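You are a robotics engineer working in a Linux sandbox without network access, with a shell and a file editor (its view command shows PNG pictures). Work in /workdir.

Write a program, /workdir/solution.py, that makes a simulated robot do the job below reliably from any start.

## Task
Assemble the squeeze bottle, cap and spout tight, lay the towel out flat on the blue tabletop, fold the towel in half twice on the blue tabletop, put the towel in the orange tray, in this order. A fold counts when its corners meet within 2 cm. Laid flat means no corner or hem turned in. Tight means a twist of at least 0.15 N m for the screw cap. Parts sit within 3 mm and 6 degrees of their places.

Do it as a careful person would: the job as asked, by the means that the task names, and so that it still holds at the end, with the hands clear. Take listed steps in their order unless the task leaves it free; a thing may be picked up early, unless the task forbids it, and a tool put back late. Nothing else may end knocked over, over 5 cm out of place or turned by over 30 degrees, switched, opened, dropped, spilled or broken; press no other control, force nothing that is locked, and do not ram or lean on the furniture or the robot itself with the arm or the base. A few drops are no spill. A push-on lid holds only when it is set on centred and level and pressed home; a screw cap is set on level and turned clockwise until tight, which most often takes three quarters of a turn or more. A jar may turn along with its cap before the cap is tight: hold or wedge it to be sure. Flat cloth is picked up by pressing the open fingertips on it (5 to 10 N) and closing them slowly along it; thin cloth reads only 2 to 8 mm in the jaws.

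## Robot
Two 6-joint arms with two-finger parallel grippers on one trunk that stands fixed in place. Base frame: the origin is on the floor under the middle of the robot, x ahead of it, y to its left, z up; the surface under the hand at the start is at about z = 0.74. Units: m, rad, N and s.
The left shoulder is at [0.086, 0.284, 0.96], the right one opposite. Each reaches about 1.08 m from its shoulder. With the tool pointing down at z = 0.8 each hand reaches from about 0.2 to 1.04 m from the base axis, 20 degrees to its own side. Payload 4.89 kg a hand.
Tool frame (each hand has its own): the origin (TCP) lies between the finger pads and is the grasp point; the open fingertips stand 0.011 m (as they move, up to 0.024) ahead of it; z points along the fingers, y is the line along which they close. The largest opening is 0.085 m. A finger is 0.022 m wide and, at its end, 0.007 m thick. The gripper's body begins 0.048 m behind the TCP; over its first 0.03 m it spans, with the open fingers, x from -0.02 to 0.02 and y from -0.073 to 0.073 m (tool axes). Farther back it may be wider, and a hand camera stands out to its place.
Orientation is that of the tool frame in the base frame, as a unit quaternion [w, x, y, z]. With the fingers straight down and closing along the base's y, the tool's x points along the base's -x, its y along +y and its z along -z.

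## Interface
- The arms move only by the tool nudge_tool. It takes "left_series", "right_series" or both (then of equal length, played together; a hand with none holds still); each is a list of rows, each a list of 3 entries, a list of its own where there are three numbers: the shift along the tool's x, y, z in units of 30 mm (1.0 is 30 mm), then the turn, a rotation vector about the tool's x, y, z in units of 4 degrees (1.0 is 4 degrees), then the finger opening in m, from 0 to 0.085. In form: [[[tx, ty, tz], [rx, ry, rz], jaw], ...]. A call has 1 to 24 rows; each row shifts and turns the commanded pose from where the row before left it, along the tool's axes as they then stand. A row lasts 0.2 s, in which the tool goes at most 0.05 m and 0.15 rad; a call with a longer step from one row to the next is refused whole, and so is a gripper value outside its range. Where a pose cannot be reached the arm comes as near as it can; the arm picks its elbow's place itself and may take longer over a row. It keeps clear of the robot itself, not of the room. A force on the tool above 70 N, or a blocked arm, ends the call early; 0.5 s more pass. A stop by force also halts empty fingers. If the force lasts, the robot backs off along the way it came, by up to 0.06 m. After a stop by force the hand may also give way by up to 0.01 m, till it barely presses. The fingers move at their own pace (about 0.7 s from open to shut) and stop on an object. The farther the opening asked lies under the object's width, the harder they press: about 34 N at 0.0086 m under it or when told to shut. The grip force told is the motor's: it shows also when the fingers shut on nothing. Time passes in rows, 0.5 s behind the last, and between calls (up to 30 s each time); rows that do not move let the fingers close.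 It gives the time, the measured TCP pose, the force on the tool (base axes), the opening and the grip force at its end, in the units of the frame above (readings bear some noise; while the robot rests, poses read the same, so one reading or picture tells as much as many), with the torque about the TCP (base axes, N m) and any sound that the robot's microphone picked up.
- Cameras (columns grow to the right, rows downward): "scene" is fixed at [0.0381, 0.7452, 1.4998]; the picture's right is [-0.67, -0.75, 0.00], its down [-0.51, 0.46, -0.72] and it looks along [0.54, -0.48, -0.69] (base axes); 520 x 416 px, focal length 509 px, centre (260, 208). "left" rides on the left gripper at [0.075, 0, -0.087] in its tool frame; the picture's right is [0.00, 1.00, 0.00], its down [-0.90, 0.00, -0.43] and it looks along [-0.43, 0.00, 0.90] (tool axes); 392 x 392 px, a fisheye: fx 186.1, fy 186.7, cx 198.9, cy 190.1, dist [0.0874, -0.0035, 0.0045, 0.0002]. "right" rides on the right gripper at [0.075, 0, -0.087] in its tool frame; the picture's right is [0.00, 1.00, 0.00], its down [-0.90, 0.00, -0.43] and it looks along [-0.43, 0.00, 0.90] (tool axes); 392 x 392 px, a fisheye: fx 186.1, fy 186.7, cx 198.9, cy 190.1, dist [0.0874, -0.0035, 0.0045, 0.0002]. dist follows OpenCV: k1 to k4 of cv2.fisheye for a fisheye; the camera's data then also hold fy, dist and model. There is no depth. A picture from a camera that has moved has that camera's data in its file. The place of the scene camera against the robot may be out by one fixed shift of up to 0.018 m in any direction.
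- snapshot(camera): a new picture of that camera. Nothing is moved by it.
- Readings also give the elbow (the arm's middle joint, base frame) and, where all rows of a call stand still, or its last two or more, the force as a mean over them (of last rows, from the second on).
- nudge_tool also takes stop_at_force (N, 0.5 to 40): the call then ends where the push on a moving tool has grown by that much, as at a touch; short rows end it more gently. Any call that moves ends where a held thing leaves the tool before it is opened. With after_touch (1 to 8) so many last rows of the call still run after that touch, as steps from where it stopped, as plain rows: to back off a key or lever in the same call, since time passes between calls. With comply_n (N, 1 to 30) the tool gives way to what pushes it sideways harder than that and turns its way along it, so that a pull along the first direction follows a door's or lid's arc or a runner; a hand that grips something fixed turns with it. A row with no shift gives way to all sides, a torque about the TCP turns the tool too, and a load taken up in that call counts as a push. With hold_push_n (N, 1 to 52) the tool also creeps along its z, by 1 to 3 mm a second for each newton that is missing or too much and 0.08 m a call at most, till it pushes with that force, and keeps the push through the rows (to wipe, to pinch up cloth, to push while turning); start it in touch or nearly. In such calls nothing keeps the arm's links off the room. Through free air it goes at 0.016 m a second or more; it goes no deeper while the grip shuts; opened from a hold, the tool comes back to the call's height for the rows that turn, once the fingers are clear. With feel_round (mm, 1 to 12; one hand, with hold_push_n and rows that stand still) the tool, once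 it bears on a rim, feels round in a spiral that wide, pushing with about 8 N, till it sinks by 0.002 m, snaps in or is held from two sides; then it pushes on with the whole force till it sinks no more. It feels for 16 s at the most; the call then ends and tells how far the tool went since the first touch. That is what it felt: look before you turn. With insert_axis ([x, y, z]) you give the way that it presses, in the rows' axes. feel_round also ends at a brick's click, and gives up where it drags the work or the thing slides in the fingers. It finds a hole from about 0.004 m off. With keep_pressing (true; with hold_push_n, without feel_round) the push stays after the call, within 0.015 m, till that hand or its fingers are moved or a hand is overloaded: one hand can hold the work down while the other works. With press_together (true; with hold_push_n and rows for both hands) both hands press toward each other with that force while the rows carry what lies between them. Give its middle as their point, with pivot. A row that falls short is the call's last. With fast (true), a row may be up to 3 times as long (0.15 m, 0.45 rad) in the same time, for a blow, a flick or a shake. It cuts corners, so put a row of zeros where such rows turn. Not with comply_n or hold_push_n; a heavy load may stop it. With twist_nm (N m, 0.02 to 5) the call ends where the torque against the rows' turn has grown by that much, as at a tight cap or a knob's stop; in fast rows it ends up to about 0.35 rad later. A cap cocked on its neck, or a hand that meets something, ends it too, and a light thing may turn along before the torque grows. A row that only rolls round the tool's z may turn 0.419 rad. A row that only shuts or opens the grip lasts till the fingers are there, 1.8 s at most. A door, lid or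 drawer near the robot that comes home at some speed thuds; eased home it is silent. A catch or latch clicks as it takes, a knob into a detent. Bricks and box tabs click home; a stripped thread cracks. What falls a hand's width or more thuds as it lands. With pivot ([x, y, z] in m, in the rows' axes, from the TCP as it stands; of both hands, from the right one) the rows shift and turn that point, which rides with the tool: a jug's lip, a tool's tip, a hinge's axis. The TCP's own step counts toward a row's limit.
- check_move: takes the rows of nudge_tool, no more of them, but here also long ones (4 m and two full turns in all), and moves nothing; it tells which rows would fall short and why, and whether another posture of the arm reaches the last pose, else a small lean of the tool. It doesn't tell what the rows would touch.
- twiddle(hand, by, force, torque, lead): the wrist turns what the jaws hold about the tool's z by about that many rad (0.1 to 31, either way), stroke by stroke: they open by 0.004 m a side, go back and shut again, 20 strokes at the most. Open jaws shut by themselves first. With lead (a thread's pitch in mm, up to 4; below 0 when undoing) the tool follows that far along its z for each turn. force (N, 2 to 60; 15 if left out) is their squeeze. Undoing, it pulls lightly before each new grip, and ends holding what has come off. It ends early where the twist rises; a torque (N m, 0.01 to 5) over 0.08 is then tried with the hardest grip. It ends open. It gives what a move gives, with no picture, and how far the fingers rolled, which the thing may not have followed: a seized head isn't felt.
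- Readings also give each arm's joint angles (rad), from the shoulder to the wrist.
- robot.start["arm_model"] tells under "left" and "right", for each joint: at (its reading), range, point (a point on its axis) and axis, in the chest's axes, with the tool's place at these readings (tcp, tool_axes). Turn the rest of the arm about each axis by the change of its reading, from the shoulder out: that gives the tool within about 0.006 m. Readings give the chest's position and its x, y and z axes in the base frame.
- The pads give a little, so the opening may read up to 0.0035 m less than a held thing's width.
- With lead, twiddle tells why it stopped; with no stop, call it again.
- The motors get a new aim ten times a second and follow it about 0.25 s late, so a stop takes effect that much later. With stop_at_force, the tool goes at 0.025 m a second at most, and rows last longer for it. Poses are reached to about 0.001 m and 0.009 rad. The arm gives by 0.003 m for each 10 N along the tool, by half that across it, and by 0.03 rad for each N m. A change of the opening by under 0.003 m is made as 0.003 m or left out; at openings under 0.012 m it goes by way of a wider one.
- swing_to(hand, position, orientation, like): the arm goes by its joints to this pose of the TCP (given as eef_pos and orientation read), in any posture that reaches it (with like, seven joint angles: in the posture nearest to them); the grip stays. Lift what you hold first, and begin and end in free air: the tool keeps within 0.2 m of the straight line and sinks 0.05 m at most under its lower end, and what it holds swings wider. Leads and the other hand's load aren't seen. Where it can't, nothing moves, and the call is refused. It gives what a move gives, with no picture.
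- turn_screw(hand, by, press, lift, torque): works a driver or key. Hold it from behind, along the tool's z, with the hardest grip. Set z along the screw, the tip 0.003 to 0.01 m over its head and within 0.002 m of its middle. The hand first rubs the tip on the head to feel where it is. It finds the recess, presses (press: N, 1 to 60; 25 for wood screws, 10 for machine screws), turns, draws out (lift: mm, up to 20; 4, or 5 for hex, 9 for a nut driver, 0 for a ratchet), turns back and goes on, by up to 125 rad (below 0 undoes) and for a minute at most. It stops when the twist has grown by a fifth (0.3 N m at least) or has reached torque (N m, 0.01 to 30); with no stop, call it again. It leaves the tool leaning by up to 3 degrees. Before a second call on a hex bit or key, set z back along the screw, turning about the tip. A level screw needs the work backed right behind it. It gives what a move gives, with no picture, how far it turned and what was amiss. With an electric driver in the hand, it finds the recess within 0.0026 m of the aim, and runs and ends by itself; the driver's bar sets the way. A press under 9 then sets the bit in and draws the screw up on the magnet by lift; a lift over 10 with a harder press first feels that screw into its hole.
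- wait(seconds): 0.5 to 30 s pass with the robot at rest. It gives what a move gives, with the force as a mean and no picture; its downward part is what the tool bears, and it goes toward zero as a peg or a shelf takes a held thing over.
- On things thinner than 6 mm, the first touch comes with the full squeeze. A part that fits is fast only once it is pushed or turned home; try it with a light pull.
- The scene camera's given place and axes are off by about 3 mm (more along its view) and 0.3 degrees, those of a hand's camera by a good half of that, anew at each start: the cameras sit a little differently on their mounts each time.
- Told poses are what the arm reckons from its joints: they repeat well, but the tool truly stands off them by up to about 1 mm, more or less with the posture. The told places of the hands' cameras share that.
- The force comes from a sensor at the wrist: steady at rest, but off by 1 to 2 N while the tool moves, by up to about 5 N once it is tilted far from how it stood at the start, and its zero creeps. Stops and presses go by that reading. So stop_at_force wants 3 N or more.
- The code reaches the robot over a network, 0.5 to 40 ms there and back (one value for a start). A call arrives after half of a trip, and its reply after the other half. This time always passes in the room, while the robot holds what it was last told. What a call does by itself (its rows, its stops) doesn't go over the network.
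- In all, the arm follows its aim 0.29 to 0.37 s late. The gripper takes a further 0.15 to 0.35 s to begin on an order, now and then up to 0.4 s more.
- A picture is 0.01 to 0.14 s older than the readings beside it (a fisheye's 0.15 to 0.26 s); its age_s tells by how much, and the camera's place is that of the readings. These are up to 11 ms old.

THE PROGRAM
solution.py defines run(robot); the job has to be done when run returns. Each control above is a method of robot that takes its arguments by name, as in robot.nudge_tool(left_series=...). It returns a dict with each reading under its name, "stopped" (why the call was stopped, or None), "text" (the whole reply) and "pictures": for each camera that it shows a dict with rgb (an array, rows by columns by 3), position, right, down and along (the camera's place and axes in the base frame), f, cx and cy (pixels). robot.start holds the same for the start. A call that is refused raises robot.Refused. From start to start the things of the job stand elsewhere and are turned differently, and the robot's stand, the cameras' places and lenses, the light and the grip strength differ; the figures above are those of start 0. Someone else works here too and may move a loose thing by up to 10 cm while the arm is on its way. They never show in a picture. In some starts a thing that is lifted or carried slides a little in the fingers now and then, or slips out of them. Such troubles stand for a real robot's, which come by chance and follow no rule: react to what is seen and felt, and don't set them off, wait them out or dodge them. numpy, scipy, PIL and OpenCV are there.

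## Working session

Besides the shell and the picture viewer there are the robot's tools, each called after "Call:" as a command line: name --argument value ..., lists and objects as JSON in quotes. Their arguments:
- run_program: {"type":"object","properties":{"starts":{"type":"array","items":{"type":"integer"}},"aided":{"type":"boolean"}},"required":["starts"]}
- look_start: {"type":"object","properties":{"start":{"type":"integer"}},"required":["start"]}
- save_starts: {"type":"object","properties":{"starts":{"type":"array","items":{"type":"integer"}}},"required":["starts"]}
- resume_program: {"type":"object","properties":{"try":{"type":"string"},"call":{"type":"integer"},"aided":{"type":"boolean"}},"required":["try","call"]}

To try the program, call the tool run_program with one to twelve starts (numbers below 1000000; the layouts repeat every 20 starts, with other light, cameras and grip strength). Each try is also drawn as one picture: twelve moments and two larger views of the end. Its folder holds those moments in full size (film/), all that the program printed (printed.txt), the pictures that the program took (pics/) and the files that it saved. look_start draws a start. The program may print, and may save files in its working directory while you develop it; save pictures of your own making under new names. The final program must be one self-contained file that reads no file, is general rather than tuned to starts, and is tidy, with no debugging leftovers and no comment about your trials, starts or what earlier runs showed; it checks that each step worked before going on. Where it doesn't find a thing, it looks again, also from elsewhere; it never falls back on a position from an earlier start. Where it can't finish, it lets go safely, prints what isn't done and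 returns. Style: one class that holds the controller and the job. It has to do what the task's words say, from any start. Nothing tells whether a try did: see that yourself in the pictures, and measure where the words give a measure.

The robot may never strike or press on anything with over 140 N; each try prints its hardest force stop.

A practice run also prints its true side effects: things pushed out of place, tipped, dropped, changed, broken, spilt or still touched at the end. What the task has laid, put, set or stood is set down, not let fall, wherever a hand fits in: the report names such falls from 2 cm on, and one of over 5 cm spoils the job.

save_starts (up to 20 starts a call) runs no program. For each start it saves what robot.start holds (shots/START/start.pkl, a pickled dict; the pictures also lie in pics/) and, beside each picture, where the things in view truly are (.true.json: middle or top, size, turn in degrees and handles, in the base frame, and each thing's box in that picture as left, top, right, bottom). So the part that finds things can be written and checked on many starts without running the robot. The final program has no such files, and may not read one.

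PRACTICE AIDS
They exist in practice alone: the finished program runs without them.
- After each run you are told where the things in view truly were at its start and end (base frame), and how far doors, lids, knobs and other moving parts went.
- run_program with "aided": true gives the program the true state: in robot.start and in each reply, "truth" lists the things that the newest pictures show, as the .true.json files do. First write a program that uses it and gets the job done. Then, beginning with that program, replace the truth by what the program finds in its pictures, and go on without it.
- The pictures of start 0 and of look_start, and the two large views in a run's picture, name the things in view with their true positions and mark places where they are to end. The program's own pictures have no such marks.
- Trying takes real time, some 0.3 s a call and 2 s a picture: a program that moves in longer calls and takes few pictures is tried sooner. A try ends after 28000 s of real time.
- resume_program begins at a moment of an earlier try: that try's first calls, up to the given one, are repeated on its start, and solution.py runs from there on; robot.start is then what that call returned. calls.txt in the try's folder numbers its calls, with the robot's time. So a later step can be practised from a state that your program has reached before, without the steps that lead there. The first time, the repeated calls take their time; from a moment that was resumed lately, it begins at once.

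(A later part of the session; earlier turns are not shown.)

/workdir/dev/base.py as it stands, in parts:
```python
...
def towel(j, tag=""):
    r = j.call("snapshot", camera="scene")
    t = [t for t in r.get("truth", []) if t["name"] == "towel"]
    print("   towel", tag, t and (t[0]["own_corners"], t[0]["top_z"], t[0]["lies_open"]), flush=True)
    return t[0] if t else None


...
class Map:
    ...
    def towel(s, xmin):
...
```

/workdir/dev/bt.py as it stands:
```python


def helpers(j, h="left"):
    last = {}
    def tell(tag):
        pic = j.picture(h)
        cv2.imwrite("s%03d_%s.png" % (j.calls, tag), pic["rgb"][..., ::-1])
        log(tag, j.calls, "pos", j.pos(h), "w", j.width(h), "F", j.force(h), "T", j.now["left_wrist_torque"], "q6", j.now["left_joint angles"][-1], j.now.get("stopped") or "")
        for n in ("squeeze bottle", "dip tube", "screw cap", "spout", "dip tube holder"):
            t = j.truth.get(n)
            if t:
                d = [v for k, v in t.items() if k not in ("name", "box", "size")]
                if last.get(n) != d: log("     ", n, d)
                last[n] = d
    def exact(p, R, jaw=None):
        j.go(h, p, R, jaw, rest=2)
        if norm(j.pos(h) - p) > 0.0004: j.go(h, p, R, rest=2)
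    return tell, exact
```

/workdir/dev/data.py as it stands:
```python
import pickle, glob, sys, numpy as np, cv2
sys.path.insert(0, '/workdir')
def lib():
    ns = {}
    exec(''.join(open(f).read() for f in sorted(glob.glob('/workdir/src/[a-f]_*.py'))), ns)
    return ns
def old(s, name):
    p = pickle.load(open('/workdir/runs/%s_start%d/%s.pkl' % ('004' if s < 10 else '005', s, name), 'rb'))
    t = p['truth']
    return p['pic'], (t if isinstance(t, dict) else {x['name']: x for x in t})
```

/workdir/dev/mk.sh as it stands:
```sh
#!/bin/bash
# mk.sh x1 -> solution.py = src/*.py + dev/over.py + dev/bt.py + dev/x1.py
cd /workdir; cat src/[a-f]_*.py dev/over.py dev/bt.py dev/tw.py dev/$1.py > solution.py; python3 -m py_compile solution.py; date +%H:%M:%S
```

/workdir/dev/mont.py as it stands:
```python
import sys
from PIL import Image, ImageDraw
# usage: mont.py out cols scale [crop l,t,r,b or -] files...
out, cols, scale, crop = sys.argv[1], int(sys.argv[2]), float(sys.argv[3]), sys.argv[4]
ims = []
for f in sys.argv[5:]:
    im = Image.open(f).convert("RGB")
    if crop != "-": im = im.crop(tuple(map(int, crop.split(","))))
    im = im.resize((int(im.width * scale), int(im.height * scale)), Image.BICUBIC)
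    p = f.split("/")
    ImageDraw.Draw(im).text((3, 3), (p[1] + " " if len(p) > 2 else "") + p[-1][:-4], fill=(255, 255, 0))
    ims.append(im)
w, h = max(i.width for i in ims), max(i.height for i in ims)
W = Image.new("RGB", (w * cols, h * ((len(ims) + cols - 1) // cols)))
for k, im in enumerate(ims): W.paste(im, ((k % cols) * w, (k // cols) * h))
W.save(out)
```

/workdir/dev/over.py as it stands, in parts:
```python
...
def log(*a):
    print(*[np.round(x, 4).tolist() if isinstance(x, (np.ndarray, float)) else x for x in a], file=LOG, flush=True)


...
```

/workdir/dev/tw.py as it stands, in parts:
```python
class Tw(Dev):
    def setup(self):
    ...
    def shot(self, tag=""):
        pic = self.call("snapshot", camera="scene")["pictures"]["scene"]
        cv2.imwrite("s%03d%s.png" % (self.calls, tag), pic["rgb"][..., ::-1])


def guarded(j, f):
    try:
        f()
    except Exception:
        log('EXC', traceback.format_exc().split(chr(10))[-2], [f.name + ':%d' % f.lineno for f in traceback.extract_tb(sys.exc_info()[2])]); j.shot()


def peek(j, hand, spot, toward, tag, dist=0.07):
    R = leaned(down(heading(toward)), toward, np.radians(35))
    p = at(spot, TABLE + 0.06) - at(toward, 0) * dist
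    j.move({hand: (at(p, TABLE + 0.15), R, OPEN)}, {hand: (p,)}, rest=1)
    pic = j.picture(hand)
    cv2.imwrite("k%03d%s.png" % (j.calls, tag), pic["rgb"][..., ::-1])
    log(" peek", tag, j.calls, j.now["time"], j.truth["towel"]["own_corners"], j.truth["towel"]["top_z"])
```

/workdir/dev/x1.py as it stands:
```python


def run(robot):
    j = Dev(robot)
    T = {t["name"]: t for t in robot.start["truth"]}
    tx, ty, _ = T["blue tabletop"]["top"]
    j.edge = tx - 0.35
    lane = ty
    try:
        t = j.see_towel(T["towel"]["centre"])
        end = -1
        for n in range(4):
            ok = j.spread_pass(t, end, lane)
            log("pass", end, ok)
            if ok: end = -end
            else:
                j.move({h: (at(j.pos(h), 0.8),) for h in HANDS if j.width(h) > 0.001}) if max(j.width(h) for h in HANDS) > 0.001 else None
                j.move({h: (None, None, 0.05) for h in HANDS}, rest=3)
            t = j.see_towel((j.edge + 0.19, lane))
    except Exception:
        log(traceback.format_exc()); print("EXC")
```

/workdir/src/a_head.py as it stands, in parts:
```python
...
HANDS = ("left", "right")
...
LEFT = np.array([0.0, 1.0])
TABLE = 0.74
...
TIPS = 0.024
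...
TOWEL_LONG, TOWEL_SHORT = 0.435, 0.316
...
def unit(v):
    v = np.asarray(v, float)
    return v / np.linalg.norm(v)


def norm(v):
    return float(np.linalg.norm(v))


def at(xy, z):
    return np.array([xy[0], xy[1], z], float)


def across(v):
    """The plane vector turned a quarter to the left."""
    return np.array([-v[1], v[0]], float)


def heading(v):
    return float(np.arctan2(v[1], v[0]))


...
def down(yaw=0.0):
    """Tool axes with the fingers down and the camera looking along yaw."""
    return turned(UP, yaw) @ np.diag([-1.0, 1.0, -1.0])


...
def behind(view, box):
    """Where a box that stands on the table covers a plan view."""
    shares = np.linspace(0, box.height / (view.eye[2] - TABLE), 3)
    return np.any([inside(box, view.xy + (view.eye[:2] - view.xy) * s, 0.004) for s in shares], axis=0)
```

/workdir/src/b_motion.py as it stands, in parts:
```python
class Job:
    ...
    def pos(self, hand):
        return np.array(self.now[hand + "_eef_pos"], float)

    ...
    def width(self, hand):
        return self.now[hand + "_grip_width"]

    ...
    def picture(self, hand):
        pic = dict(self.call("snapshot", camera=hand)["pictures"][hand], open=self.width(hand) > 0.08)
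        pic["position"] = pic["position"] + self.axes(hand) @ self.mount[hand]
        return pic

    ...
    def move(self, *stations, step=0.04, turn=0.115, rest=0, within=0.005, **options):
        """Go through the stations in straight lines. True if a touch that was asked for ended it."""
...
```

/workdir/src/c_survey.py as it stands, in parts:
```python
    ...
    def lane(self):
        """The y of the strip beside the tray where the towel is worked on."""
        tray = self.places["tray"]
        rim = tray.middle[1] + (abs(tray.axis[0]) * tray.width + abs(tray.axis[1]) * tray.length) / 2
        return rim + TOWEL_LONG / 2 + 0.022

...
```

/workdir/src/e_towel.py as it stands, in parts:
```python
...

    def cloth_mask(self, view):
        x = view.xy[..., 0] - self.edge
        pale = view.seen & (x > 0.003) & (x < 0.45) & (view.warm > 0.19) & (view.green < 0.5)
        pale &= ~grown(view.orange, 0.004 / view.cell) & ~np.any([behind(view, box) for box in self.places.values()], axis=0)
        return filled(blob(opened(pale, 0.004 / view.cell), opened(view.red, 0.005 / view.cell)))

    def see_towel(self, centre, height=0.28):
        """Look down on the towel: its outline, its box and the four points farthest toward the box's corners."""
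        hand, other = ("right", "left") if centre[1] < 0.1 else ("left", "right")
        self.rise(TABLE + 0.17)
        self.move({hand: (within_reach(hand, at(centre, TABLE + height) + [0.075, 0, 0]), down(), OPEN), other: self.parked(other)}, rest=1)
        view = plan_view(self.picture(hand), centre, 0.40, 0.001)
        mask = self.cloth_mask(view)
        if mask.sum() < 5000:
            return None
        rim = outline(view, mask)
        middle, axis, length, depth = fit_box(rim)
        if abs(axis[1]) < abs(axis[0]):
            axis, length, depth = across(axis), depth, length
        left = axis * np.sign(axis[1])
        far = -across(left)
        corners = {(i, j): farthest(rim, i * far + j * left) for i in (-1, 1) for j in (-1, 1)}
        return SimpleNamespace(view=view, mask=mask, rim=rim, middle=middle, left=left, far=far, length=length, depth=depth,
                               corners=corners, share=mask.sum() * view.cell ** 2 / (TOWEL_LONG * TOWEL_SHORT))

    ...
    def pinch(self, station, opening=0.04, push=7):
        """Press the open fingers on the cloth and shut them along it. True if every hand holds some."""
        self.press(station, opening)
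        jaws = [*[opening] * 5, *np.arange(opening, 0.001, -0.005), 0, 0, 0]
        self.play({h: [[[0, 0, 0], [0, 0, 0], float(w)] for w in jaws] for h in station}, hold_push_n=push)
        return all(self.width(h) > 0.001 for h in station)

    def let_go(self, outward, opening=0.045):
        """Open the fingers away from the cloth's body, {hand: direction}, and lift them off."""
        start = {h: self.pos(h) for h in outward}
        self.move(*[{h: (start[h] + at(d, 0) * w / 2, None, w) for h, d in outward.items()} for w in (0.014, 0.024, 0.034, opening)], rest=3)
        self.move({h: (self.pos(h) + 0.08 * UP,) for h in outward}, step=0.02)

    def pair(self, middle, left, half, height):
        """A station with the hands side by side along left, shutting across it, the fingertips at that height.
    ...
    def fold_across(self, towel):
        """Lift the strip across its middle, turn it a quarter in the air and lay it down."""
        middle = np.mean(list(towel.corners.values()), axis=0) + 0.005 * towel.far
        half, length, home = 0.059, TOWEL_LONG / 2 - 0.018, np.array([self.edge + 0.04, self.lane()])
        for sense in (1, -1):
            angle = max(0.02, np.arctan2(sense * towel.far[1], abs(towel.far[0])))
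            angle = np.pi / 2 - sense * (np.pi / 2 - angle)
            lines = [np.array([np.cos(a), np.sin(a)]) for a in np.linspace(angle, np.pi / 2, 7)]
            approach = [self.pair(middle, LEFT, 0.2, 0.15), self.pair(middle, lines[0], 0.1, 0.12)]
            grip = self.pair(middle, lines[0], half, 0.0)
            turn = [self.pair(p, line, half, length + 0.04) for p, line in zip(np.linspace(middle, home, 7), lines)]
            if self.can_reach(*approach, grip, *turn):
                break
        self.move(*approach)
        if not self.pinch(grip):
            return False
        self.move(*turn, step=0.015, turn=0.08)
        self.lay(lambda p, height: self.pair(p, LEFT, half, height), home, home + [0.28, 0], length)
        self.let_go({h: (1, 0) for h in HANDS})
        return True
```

View /tmp/m.png

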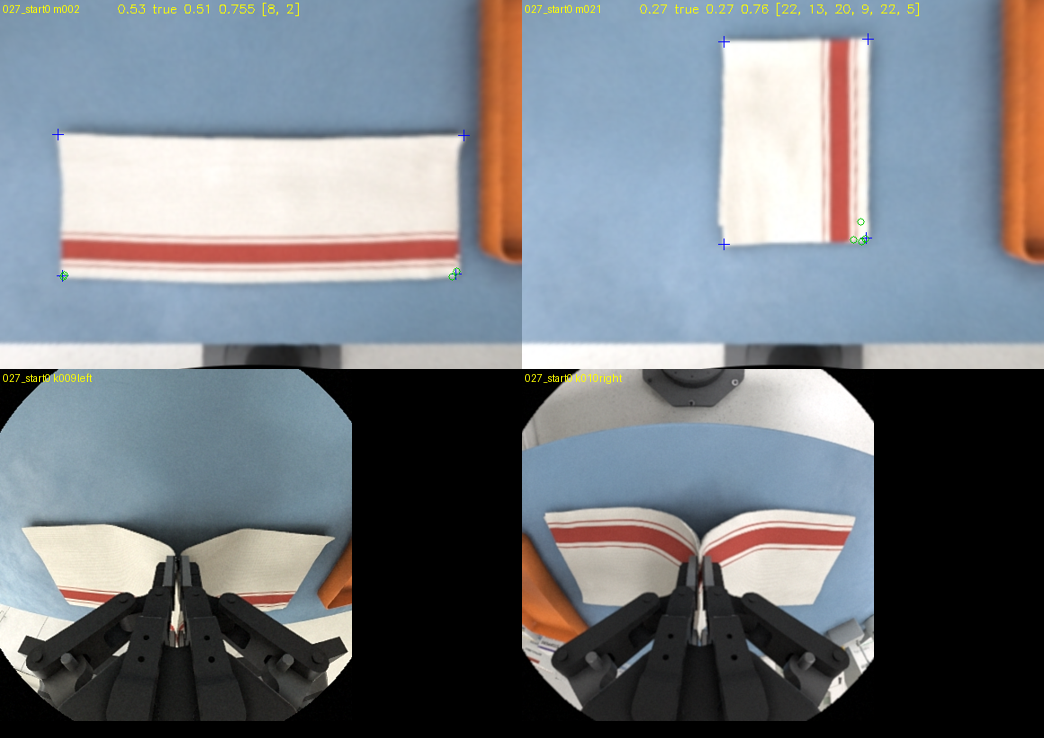

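```bash
cd /workdir && python3 - <<'E'
import pickle,glob
for f in sorted(glob.glob('runs/027_start0/p0*.pkl'))+['runs/026_start0/p049.pkl','runs/026_start8/p046.pkl','runs/026_start8/p057.pkl']:
    p=pickle.load(open(f,'rb')); print(f,p['truth']['towel']['own_corners'])
E
cut -c1-200 runs/027_start0/trace.txt; python3 dev/mont.py /tmp/m.png 3 1.0 60,60,520,416 runs/027_start0/film/*.png
```

```text
runs/027_start0/p002.pkl [[0.443, -0.181, 0.745], [0.437, -0.176, 0.744], [0.437, 0.256, 0.742], [0.439, 0.255, 0.741]]
runs/027_start0/p010.pkl [[0.439, -0.151, 0.745], [0.435, -0.146, 0.744], [0.434, 0.225, 0.743], [0.435, 0.225, 0.741]]
runs/027_start0/p011.pkl [[0.439, -0.151, 0.745], [0.435, -0.146, 0.744], [0.434, 0.225, 0.743], [0.435, 0.225, 0.741]]
runs/027_start0/p021.pkl [[0.478, -0.042, 0.741], [0.498, -0.05, 0.741], [0.479, -0.055, 0.744], [0.476, -0.051, 0.743]]
runs/026_start0/p049.pkl [[0.71, -0.176, 0.741], [0.394, -0.176, 0.742], [0.393, 0.256, 0.741], [0.711, 0.252, 0.741]]
runs/026_start8/p046.pkl [[0.757, -0.181, 0.744], [0.443, -0.162, 0.743], [0.463, 0.267, 0.745], [0.765, 0.237, 0.764]]
runs/026_start8/p057.pkl [[0.498, -0.184, 0.741], [0.492, -0.178, 0.745], [0.495, 0.252, 0.743], [0.524, 0.221, 0.741]]
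1 nudge_tool t=166.7 {} | l [0.4001, 0.5206, 1.0396] F[0.1, 0.4, -0.5] T[-0.05, 0.01, 0.0] w0.0850 | r [0.6147, 0.0374, 1.0202] F[0.4, 0.2, 0.3] T[-0.04, 0.03, -0.02] w0.0850 []
4 nudge_tool t=172.4 {} | l [0.5947, 0.0961, 0.8913] F[0.3, 0.5, -0.1] T[-0.08, 0.04, 0.0] w0.0850 | r [0.4501, -0.0211, 0.8928] F[1.0, 0.2, 0.5] T[-0.03, 0.13, -0.01] w0.0850 []
5 nudge_tool t=173.9 {} | l [0.6226, 0.0402, 0.8845] F[-0.3, 0.7, -0.5] T[-0.12, -0.03, 0.01] w0.0850 | r [0.4208, 0.0354, 0.8835] F[1.3, -0.1, 0.3] T[0.01, 0.17, -0.02] w0.0850 []
6 nudge_tool t=175.7 {} | l [0.5834, 0.0386, 0.7885] F[0.4, -0.1, -0.6] T[0.0, 0.07, 0.0] w0.0402 | r [0.4589, 0.0362, 0.7885] F[-0.4, 0.2, 0.9] T[-0.04, -0.05, 0.0] w0.0398 []
7 nudge_tool t=177.4 {'stop_at_force': 5} | l [0.5839, 0.0387, 0.7679] F[1.3, -1.3, -0.2] T[0.18, 0.2, -0.01] w0.0402 | r [0.4588, 0.0365, 0.7678] F[-0.1, 0.2, 0.6] T[-0.05, -0.01, 0.0] w0.0398 []
8 nudge_tool t=187.7 {'hold_push_n': 7} | l [0.5843, 0.039, 0.767] F[0.4, -0.4, 5.8] T[-0.05, 0.01, 0.0] w0.0031 | r [0.4606, 0.0367, 0.7672] F[0.9, 0.8, 8.6] T[-0.02, 0.05, -0.01] w0.0051 []
9 nudge_tool t=189.6 {} | l [0.5836, 0.0386, 0.8132] F[0.0, 0.1, -1.2] T[0.01, 0.06, -0.02] w0.0031 | r [0.4606, 0.0368, 0.8133] F[0.3, 0.4, -0.4] T[-0.09, 0.02, -0.02] w0.0027 []
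12 nudge_tool t=195.1 {} | l [0.5114, 0.0791, 1.0032] F[1.0, 0.2, -0.6] T[-0.03, 0.17, -0.06] w0.0031 | r [0.4197, -0.0031, 1.0034] F[0.8, 1.2, -0.5] T[-0.17, 0.09, -0.04] w0.0027 []
13 nudge_tool t=198.4 {} | l [0.4, 0.0999, 1.0034] F[0.5, -1.3, -1.0] T[0.09, 0.08, -0.07] w0.0031 | r [0.3995, -0.0254, 1.0036] F[0.7, 1.6, -0.2] T[-0.11, 0.07, -0.03] w0.0027 []
14 nudge_tool t=200.0 {} | l [0.3997, 0.0989, 0.9931] F[0.3, -0.3, -0.7] T[-0.02, 0.05, -0.05] w0.0031 | r [0.4002, -0.0262, 0.9933] F[0.6, 0.5, 0.5] T[-0.04, 0.08, -0.03] w0.0027 []
15 nudge_tool t=205.5 {} | l [0.6391, 0.0995, 0.8144] F[0.2, 0.4, 0.4] T[-0.07, 0.04, -0.06] w0.0031 | r [0.6383, -0.0245, 0.8135] F[0.8, 0.9, -0.1] T[-0.11, 0.11, -0.02] w0.0027 []
16 nudge_tool t=207.2 {} | l [0.68, 0.0991, 0.7703] F[-1.3, -0.4, 0.9] T[-0.04, 0.05, -0.02] w0.0035 | r [0.6805, -0.0252, 0.7733] F[-1.4, 1.9, 7.7] T[-0.02, 0.09, -0.01] w0.0027 []
17 nudge_tool t=209.2 {} | l [0.7026, 0.0997, 0.7692] F[0.4, -0.5, -0.6] T[0.05, 0.06, -0.03] w0.0456 | r [0.7022, -0.026, 0.7694] F[0.3, 0.5, 0.1] T[-0.08, 0.05, 0.0] w0.0449 []
18 nudge_tool t=210.7 {} | l [0.702, 0.0999, 0.8487] F[0.5, -1.0, -1.0] T[0.11, 0.07, -0.03] w0.0452 | r [0.7028, -0.0256, 0.8493] F[0.8, 0.3, -0.4] T[-0.05, 0.1, 0.0] w0.0449 []
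19 nudge_tool t=212.0 {} | l [0.7018, 0.0997, 0.9105] F[0.4, -0.1, -0.7] T[0.0, 0.06, -0.01] w0.0452 | r [0.7027, -0.0256, 0.9103] F[0.9, 1.1, -0.7] T[-0.13, 0.11, 0.01] w0.0449 []
20 nudge_tool t=215.6 {} | l [0.3997, 0.5195, 1.04] F[1.0, 0.4, -0.8] T[-0.06, 0.12, 0.0] w0.0850 | r [0.6151, 0.0383, 1.0192] F[0.3, 0.3, 0.3] T[-0.06, 0.03, -0.02] w0.0846 []
```

```bash
cd /workdir && cat > dev/y7.py <<'E'


class T2(Tw):
    def tr(self, tag):
        self.shot(tag)
        log(tag, self.pos("right"), (np.array(self.truth["towel"]["own_corners"]) * 1000).round().astype(int).tolist())

    def lay(self, station, start, end, length, step=0.014):
        way, spare = unit(end - start), norm(end - start) - length
        self.move(station(start, length + 0.03), step=0.025, rest=4); self.tr("a")
        for k, s in enumerate((station(start + 0.01 * way, length + 0.01), station(start + 0.035 * way, length - 0.005), station(start + 0.06 * way, length - 0.02),
                  station(start + (0.06 + spare) * way, length - 0.04), station(end - 0.015 * way, 0.02), station(end, 0.006))):
            self.move(s, step=step); self.tr("b%d" % k)
            if k in (0, 2): cv2.imwrite("k%03d.png" % self.calls, self.picture("right")["rgb"][..., ::-1])


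def run(robot):
    j = T2(robot); j.setup()
    def f():
        home = np.array([j.edge + .18, j.lane()])
        t = j.see_towel(home)
        j.fold_across(t)
        t = j.see_towel(home)
        c = np.array(j.truth["towel"]["own_corners"]).mean(0)
        peek(j, "right", c[:2], np.array([0, 1.]), "a", 0.02)
    guarded(j, f)
E
dev/mk.sh y7
```

```text
06:51:59
```

Call:
resume_program --try "026_start0" --call 62 --aided true

```text
start 0: the program ran to its end; ended at 221 s after 33 calls; force stops 0; side effects: none; picture: runs/028_start0/film.png
truly, at the start (base frame, m): squeeze bottle middle [0.739, 0.541, 0.804], turned -37.0 degrees; dip tube middle [0.734, 0.434, 0.806], turned -59.0 degrees; screw cap middle [0.469, 0.439, 0.752], turned -122.0 degrees; spout middle [0.759, 0.385, 0.806], turned -59.0 degrees; towel middle [0.65, 0.091, 0.76], its own corners [[0.599, 0.023, 0.741], [0.655, -0.021, 0.743], [0.639, 0.209, 0.741], [0.576, 0.231, 0.741]], 28% lying open; blue tabletop top [0.72, 0.05, 0.74], turned 90.0 degrees; tray top [0.61, -0.315, 0.744], turned -90.0 degrees; dip tube holder middle [0.747, 0.413, 0.765], turned -59.0 degrees
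truly, at the end (base frame, m): squeeze bottle middle [0.739, 0.541, 0.804], turned -37.0 degrees; dip tube middle [0.734, 0.434, 0.806], turned -59.0 degrees; screw cap middle [0.469, 0.439, 0.752], turned -122.0 degrees; spout middle [0.759, 0.385, 0.806], turned -59.0 degrees; towel middle [0.591, 0.022, 0.744], its own corners [[0.489, -0.051, 0.741], [0.506, -0.056, 0.741], [0.484, -0.055, 0.746], [0.483, -0.054, 0.744]], 26% lying open; blue tabletop top [0.72, 0.05, 0.74], turned 90.0 degrees; tray top [0.61, -0.315, 0.744], turned -90.0 degrees; orange tray middle [0.61, -0.315, 0.757], turned -90.0 degrees
```

```bash
cd /workdir; grep -hv "^     " runs/028_start0/log.txt | cut -c1-300; python3 dev/mont.py /tmp/m1.png 4 2 340,120,520,300 runs/028_start0/s0*.png;  python3 dev/mont.py /tmp/m2.png 3 1.2 - runs/028_start0/k0*.png; python3 dev/mont.py /tmp/m.png 1 0.9 - /tmp/m1.png /tmp/m2.png
```

```text
see 2 t 166.9 share 0.526 sides [0.439, 0.45, 0.158, 0.154] true 0.51 0.755 [8, 2]
  pinch 8 [('l', [0.585, 0.038, 0.767], 0.0031), ('r', [0.462, 0.036, 0.768], 0.0055)]
a [0.3996, -0.0254, 0.9935] [[405, -48, 763], [413, -52, 773], [378, -58, 774], [400, -47, 765]]
b0 [0.4102, -0.0257, 0.9732] [[422, -46, 743], [428, -51, 752], [396, -58, 753], [417, -46, 744]]
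b1 [0.4353, -0.0252, 0.9582] [[419, -45, 742], [427, -44, 741], [396, -58, 743], [411, -48, 741]]
b2 [0.4597, -0.0257, 0.9426] [[432, -42, 741], [446, -51, 741], [399, -55, 741], [409, -48, 744]]
b3 [0.541, -0.0245, 0.9231] [[458, -49, 741], [481, -55, 741], [442, -57, 741], [452, -54, 743]]
b4 [0.6655, -0.0258, 0.784] [[471, -45, 741], [490, -53, 741], [464, -51, 745], [465, -50, 744]]
b5 [0.6801, -0.0254, 0.7724] [[483, -47, 741], [501, -54, 741], [478, -54, 744], [477, -53, 743]]
see 31 t 216.7 share 0.272 sides [0.159, 0.156, 0.223, 0.222] true 0.26 0.761 [18, 8, 23, 7, 23, 2]
 peek a 33 221.4 [[0.489, -0.051, 0.741], [0.506, -0.056, 0.741], [0.484, -0.055, 0.746], [0.483, -0.054, 0.744]] 0.761
```

View /tmp/m.png

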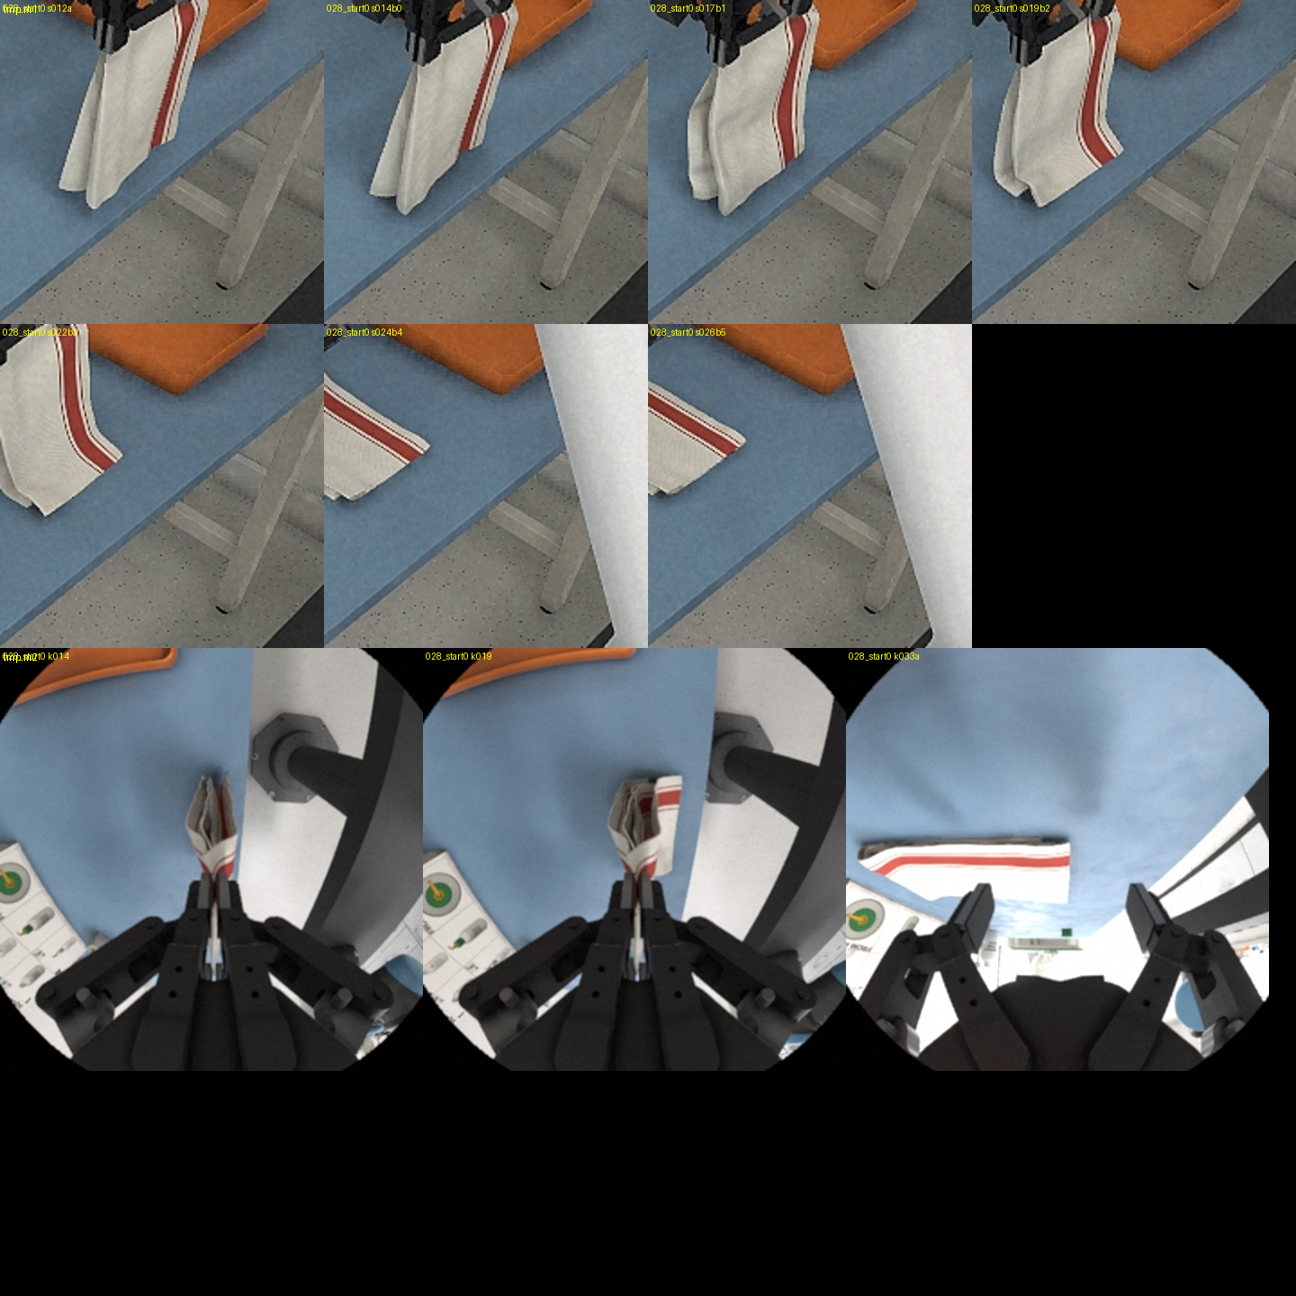

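```bash
cd /workdir && python3 - <<'E'
s=open('src/e_towel.py').read()
a=s.index("        self.move(*approach)")
s=s[:a]+'''        self.move(*approach)
        if not self.pinch(grip, 0.06, 9):
            return False
        self.move(*turn, step=0.015, turn=0.08)
        self.draw_over_edge(half, length)
        return True

    def draw_over_edge(self, half, length):
        """Lower what hangs in front of the table and draw it up over the edge, which keeps its layers together."""
        path = ((-0.02, length + 0.02), (-0.02, 0.07), (0.02, 0.035), (length + 0.05, 0.025), (length + 0.07, 0.01))
        self.move(*[self.pair(np.array([self.edge + x, self.lane()]), LEFT, half, height) for x, height in path], step=0.016)
        self.let_go({h: (1, 0) for h in HANDS})

    def put_in_tray(self, towel):
        hand, tray = "right", self.places["tray"]
        c = towel.corners
        crease, along = (c[1, 1] + c[1, -1]) / 2, unit(c[1, 1] - c[1, -1])
        if not self.pinch({hand: (at(crease + 0.018 * across(along), TABLE + TIPS), down(heading(along)))}, 0.055, 9):
            return False
        length, axes = TOWEL_LONG / 2 - 0.04, down(heading(across(tray.axis)))
        start, end = tray.middle - 0.115 * tray.axis, tray.middle + 0.085 * tray.axis
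        self.move({hand: (at(crease + 0.1 * across(along), TABLE + TIPS + length),)}, {hand: (at(crease + 0.12 * across(along), TABLE + TIPS + length + 0.07),)},
                  {hand: (at(start, TABLE + TIPS + length + 0.07), axes)}, step=0.015)
        self.lay(lambda p, height: {hand: (at(p, TABLE + TIPS + 0.008 + height), axes)}, start, end, length)
        self.let_go({hand: tray.axis}, 0.04)
        return True
'''
s=s.replace("half, length, home = 0.059, TOWEL_LONG / 2 - 0.018,","half, length, home = 0.059, TOWEL_LONG / 2 - 0.028,")
s=s.replace("def cloth_mask(self, view):","def cloth_mask(self, view, in_tray=False):")
s=s.replace("[behind(view, box) for box in self.places.values()]","[behind(view, box) for name, box in self.places.items() if not (in_tray and name == \"tray\")] + [~view.seen]")
s=s.replace("def see_towel(self, centre, height=0.28):","def see_towel(self, centre, height=0.28, in_tray=False):").replace("mask = self.cloth_mask(view)","mask = self.cloth_mask(view, in_tray)")
open('src/e_towel.py','w').write(s)
E
cat > dev/y7.py <<'E'


class T2(Tw):
    def tr(self, tag):
        self.shot(tag)
        log(tag, self.pos("right"), self.width("left"), self.width("right"), (np.array(self.truth["towel"]["own_corners"]) * 1000).round().astype(int).tolist())

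    def draw_over_edge(self, *a):
        self.tr("a")
        super().draw_over_edge(*a)

    def lay(self, *a):
        self.tr("b")
        super().lay(*a)
        self.tr("c")


def run(robot):
    j = T2(robot); j.setup()
    def f():
        home = np.array([j.edge + .18, j.lane()])
        t = j.see_towel(home)
        j.fold_across(t)
        t = j.see_towel(home); j.tr("d")
        j.put_in_tray(t)
        t = j.see_towel(j.places["tray"].middle, in_tray=True); j.tr("e")
    guarded(j, f)
E
dev/mk.sh y7
```

```text
06:57:03
```

Call:
resume_program --try "026_start0" --call 62 --aided true

```text
start 0: the program ran to its end; ended at 255 s after 35 calls; force stops 0; side effects: none; picture: runs/029_start0/film.png
truly, at the start (base frame, m): squeeze bottle middle [0.739, 0.541, 0.804], turned -37.0 degrees; dip tube middle [0.734, 0.434, 0.806], turned -59.0 degrees; screw cap middle [0.469, 0.439, 0.752], turned -122.0 degrees; spout middle [0.759, 0.385, 0.806], turned -59.0 degrees; towel middle [0.65, 0.091, 0.76], its own corners [[0.599, 0.023, 0.741], [0.655, -0.021, 0.743], [0.639, 0.209, 0.741], [0.576, 0.231, 0.741]], 28% lying open; blue tabletop top [0.72, 0.05, 0.74], turned 90.0 degrees; tray top [0.61, -0.315, 0.744], turned -90.0 degrees; dip tube holder middle [0.747, 0.413, 0.765], turned -59.0 degrees
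truly, at the end (base frame, m): squeeze bottle middle [0.739, 0.541, 0.804], turned -37.0 degrees; dip tube middle [0.734, 0.434, 0.806], turned -59.0 degrees; screw cap middle [0.469, 0.439, 0.752], turned -122.0 degrees; spout middle [0.759, 0.385, 0.806], turned -59.0 degrees; towel middle [0.615, -0.315, 0.749], its own corners [[0.518, -0.393, 0.745], [0.532, -0.364, 0.745], [0.509, -0.39, 0.746], [0.51, -0.391, 0.745]], 25% lying open; blue tabletop top [0.72, 0.05, 0.74], turned 90.0 degrees; tray top [0.61, -0.315, 0.744], turned -90.0 degrees; orange tray middle [0.61, -0.315, 0.757], turned -90.0 degrees; stoppers carton middle [0.87, -0.4, 0.767], turned -84.0 degrees; washed medium beaker middle [0.978, -0.3, 0.787], turned -77.0 degrees; ph strips carton middle [0.84, -0.55, 0.755], turned -87.0 degrees; washed large beaker middle [0.99, -0.41, 0.796], turned -66.0 degrees; washed medium beaker middle [0.99, -0.21, 0.787], turned -88.0 degrees; washed small beaker middle [0.978, -0.12, 0.776], turned -99.0 degrees
```

```bash
cd /workdir; grep -hv "^     " runs/029_start0/log.txt | cut -c1-300; python3 dev/mont.py /tmp/m.png 3 0.75 - runs/029_start0/m0*.png runs/029_start0/s0*[abc].png
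```

```text
see 2 t 166.9 share 0.526 sides [0.439, 0.45, 0.158, 0.154] true 0.51 0.755 [8, 2]
  pinch 8 [('l', [0.584, 0.038, 0.767], 0.0086), ('r', [0.462, 0.037, 0.768], 0.0059)]
a [0.3996, -0.0257, 0.9938] 0.0074 0.0035 [[399, -46, 779], [406, -51, 792], [386, -49, 782], [394, -43, 774]]
see 18 t 214.8 share 0.27 sides [0.16, 0.155, 0.217, 0.221] true 0.26 0.765 [21, 11, 25, 11, 25, 2]
d [0.6141, 0.0372, 1.0197] 0.085 0.085 [[444, -47, 741], [462, -58, 741], [437, -55, 743], [437, -55, 741]]
  pinch 22 [('r', [0.637, 0.023, 0.767], 0.0035)]
b [0.4936, -0.3157, 1.0111] 0.085 0.0035 [[507, -385, 802], [504, -372, 796], [489, -390, 804], [500, -385, 800]]
c [0.6945, -0.3161, 0.7772] 0.085 0.0035 [[517, -393, 745], [531, -364, 745], [508, -389, 746], [509, -391, 745]]
see 34 t 254.9 share 0.27 sides [0.16, 0.157, 0.214, 0.217] true 0.25 0.766 [32, 10, 35, 8, 35, 2]
e [0.6852, -0.3151, 1.0208] 0.085 0.085 [[518, -393, 745], [532, -364, 745], [509, -390, 746], [510, -391, 745]]
```

View /tmp/m.png

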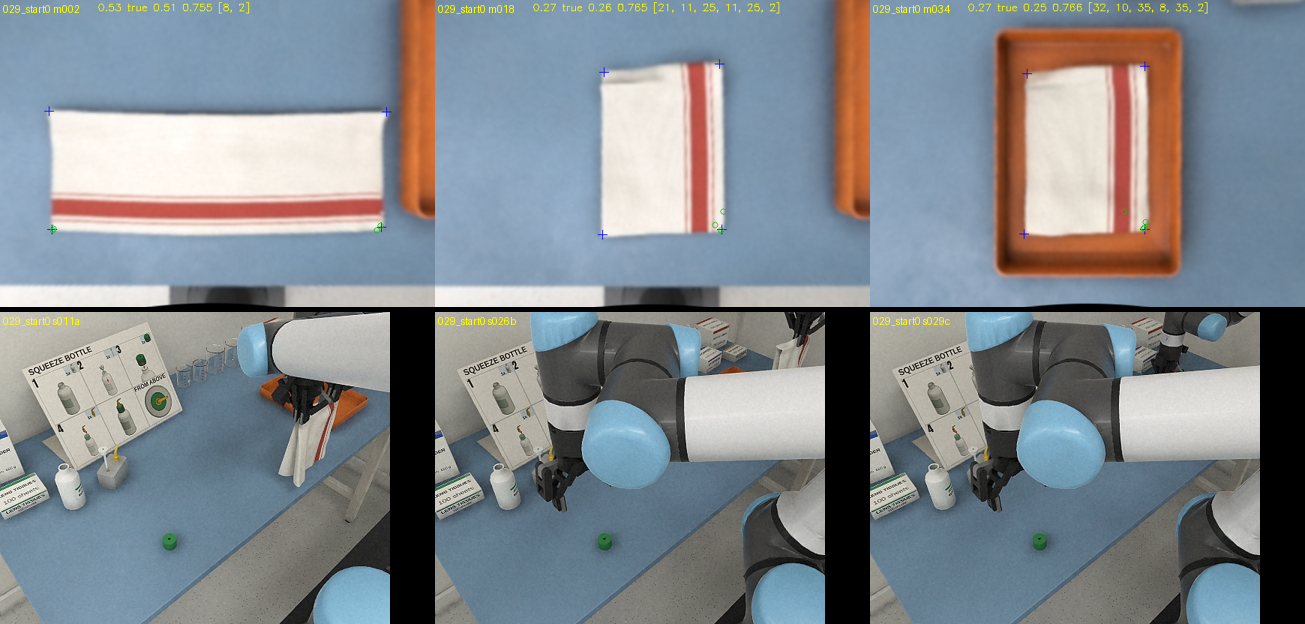

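```bash
cd /workdir && python3 dev/mont.py /tmp/m1.png 1 5 150,100,260,240 runs/028_start0/k014.png; python3 dev/mont.py /tmp/m2.png 1 5.5 300,85,410,210 runs/025_start0/s020.png;  python3 dev/mont.py /tmp/m3.png 1 5 150,130,260,270 runs/027_start0/k010right.png; python3 dev/mont.py /tmp/m.png 3 0.85 - /tmp/m1.png /tmp/m2.png /tmp/m3.png
```

```text
(no output)
```

View /tmp/m.png

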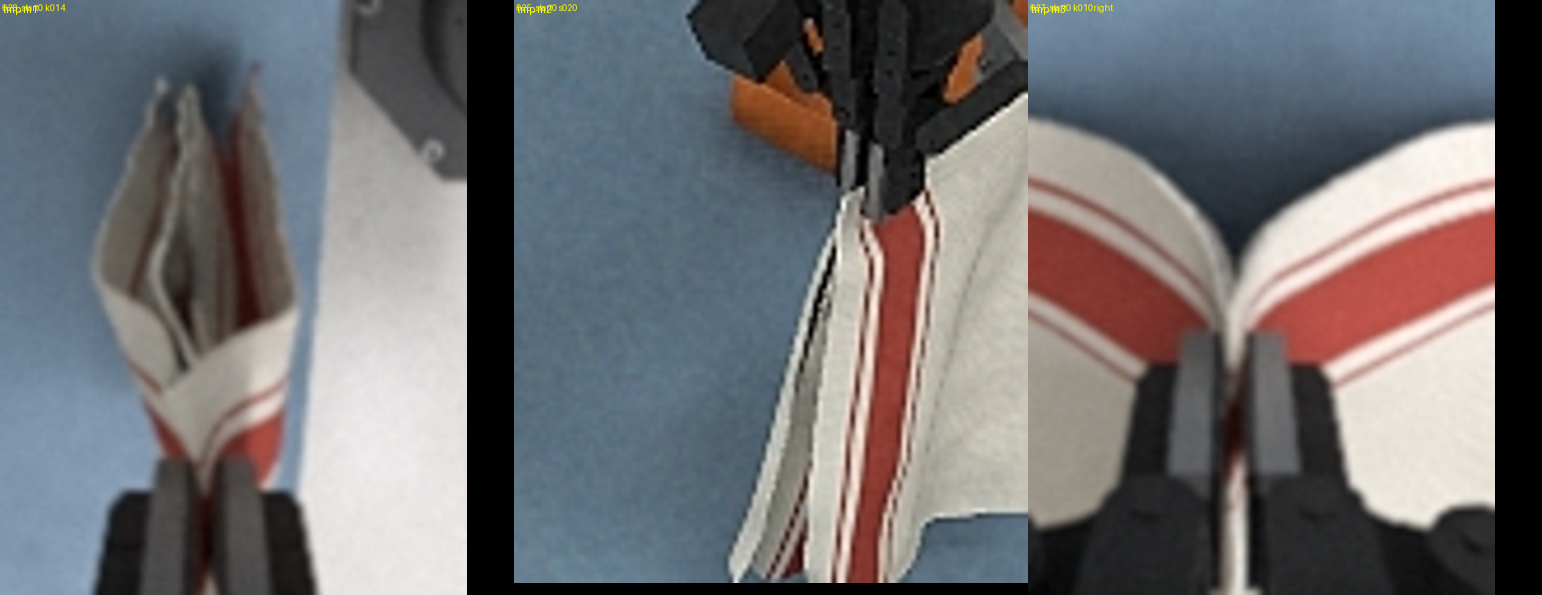

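```bash
cd /workdir
python3 - <<'E'
import sys,pickle; sys.path.insert(0,'dev')
from data import *
L=lib()
rows=[]
for f in ['026_start8/p046','026_start8/p025','026_start0/p049','022_start0/p002']:
    p=pickle.load(open('runs/'+f+'.pkl','rb')); pic=p['pic']
    r=[]
    for c in p['truth']['towel']['own_corners']:
        v=L['plan_view'](pic,c[:2],0.06,0.0005)
        im=v.rgb[...,::-1].copy(); cv2.circle(im,(120,120),3,(0,200,0),1); cv2.putText(im,str(c[2]),(5,15),0,.5,(0,255,255)); r.append(im)
    rows.append(np.hstack(r))
cv2.imwrite('/tmp/m.png',np.vstack(rows))
E
```

```text
(no output)
```

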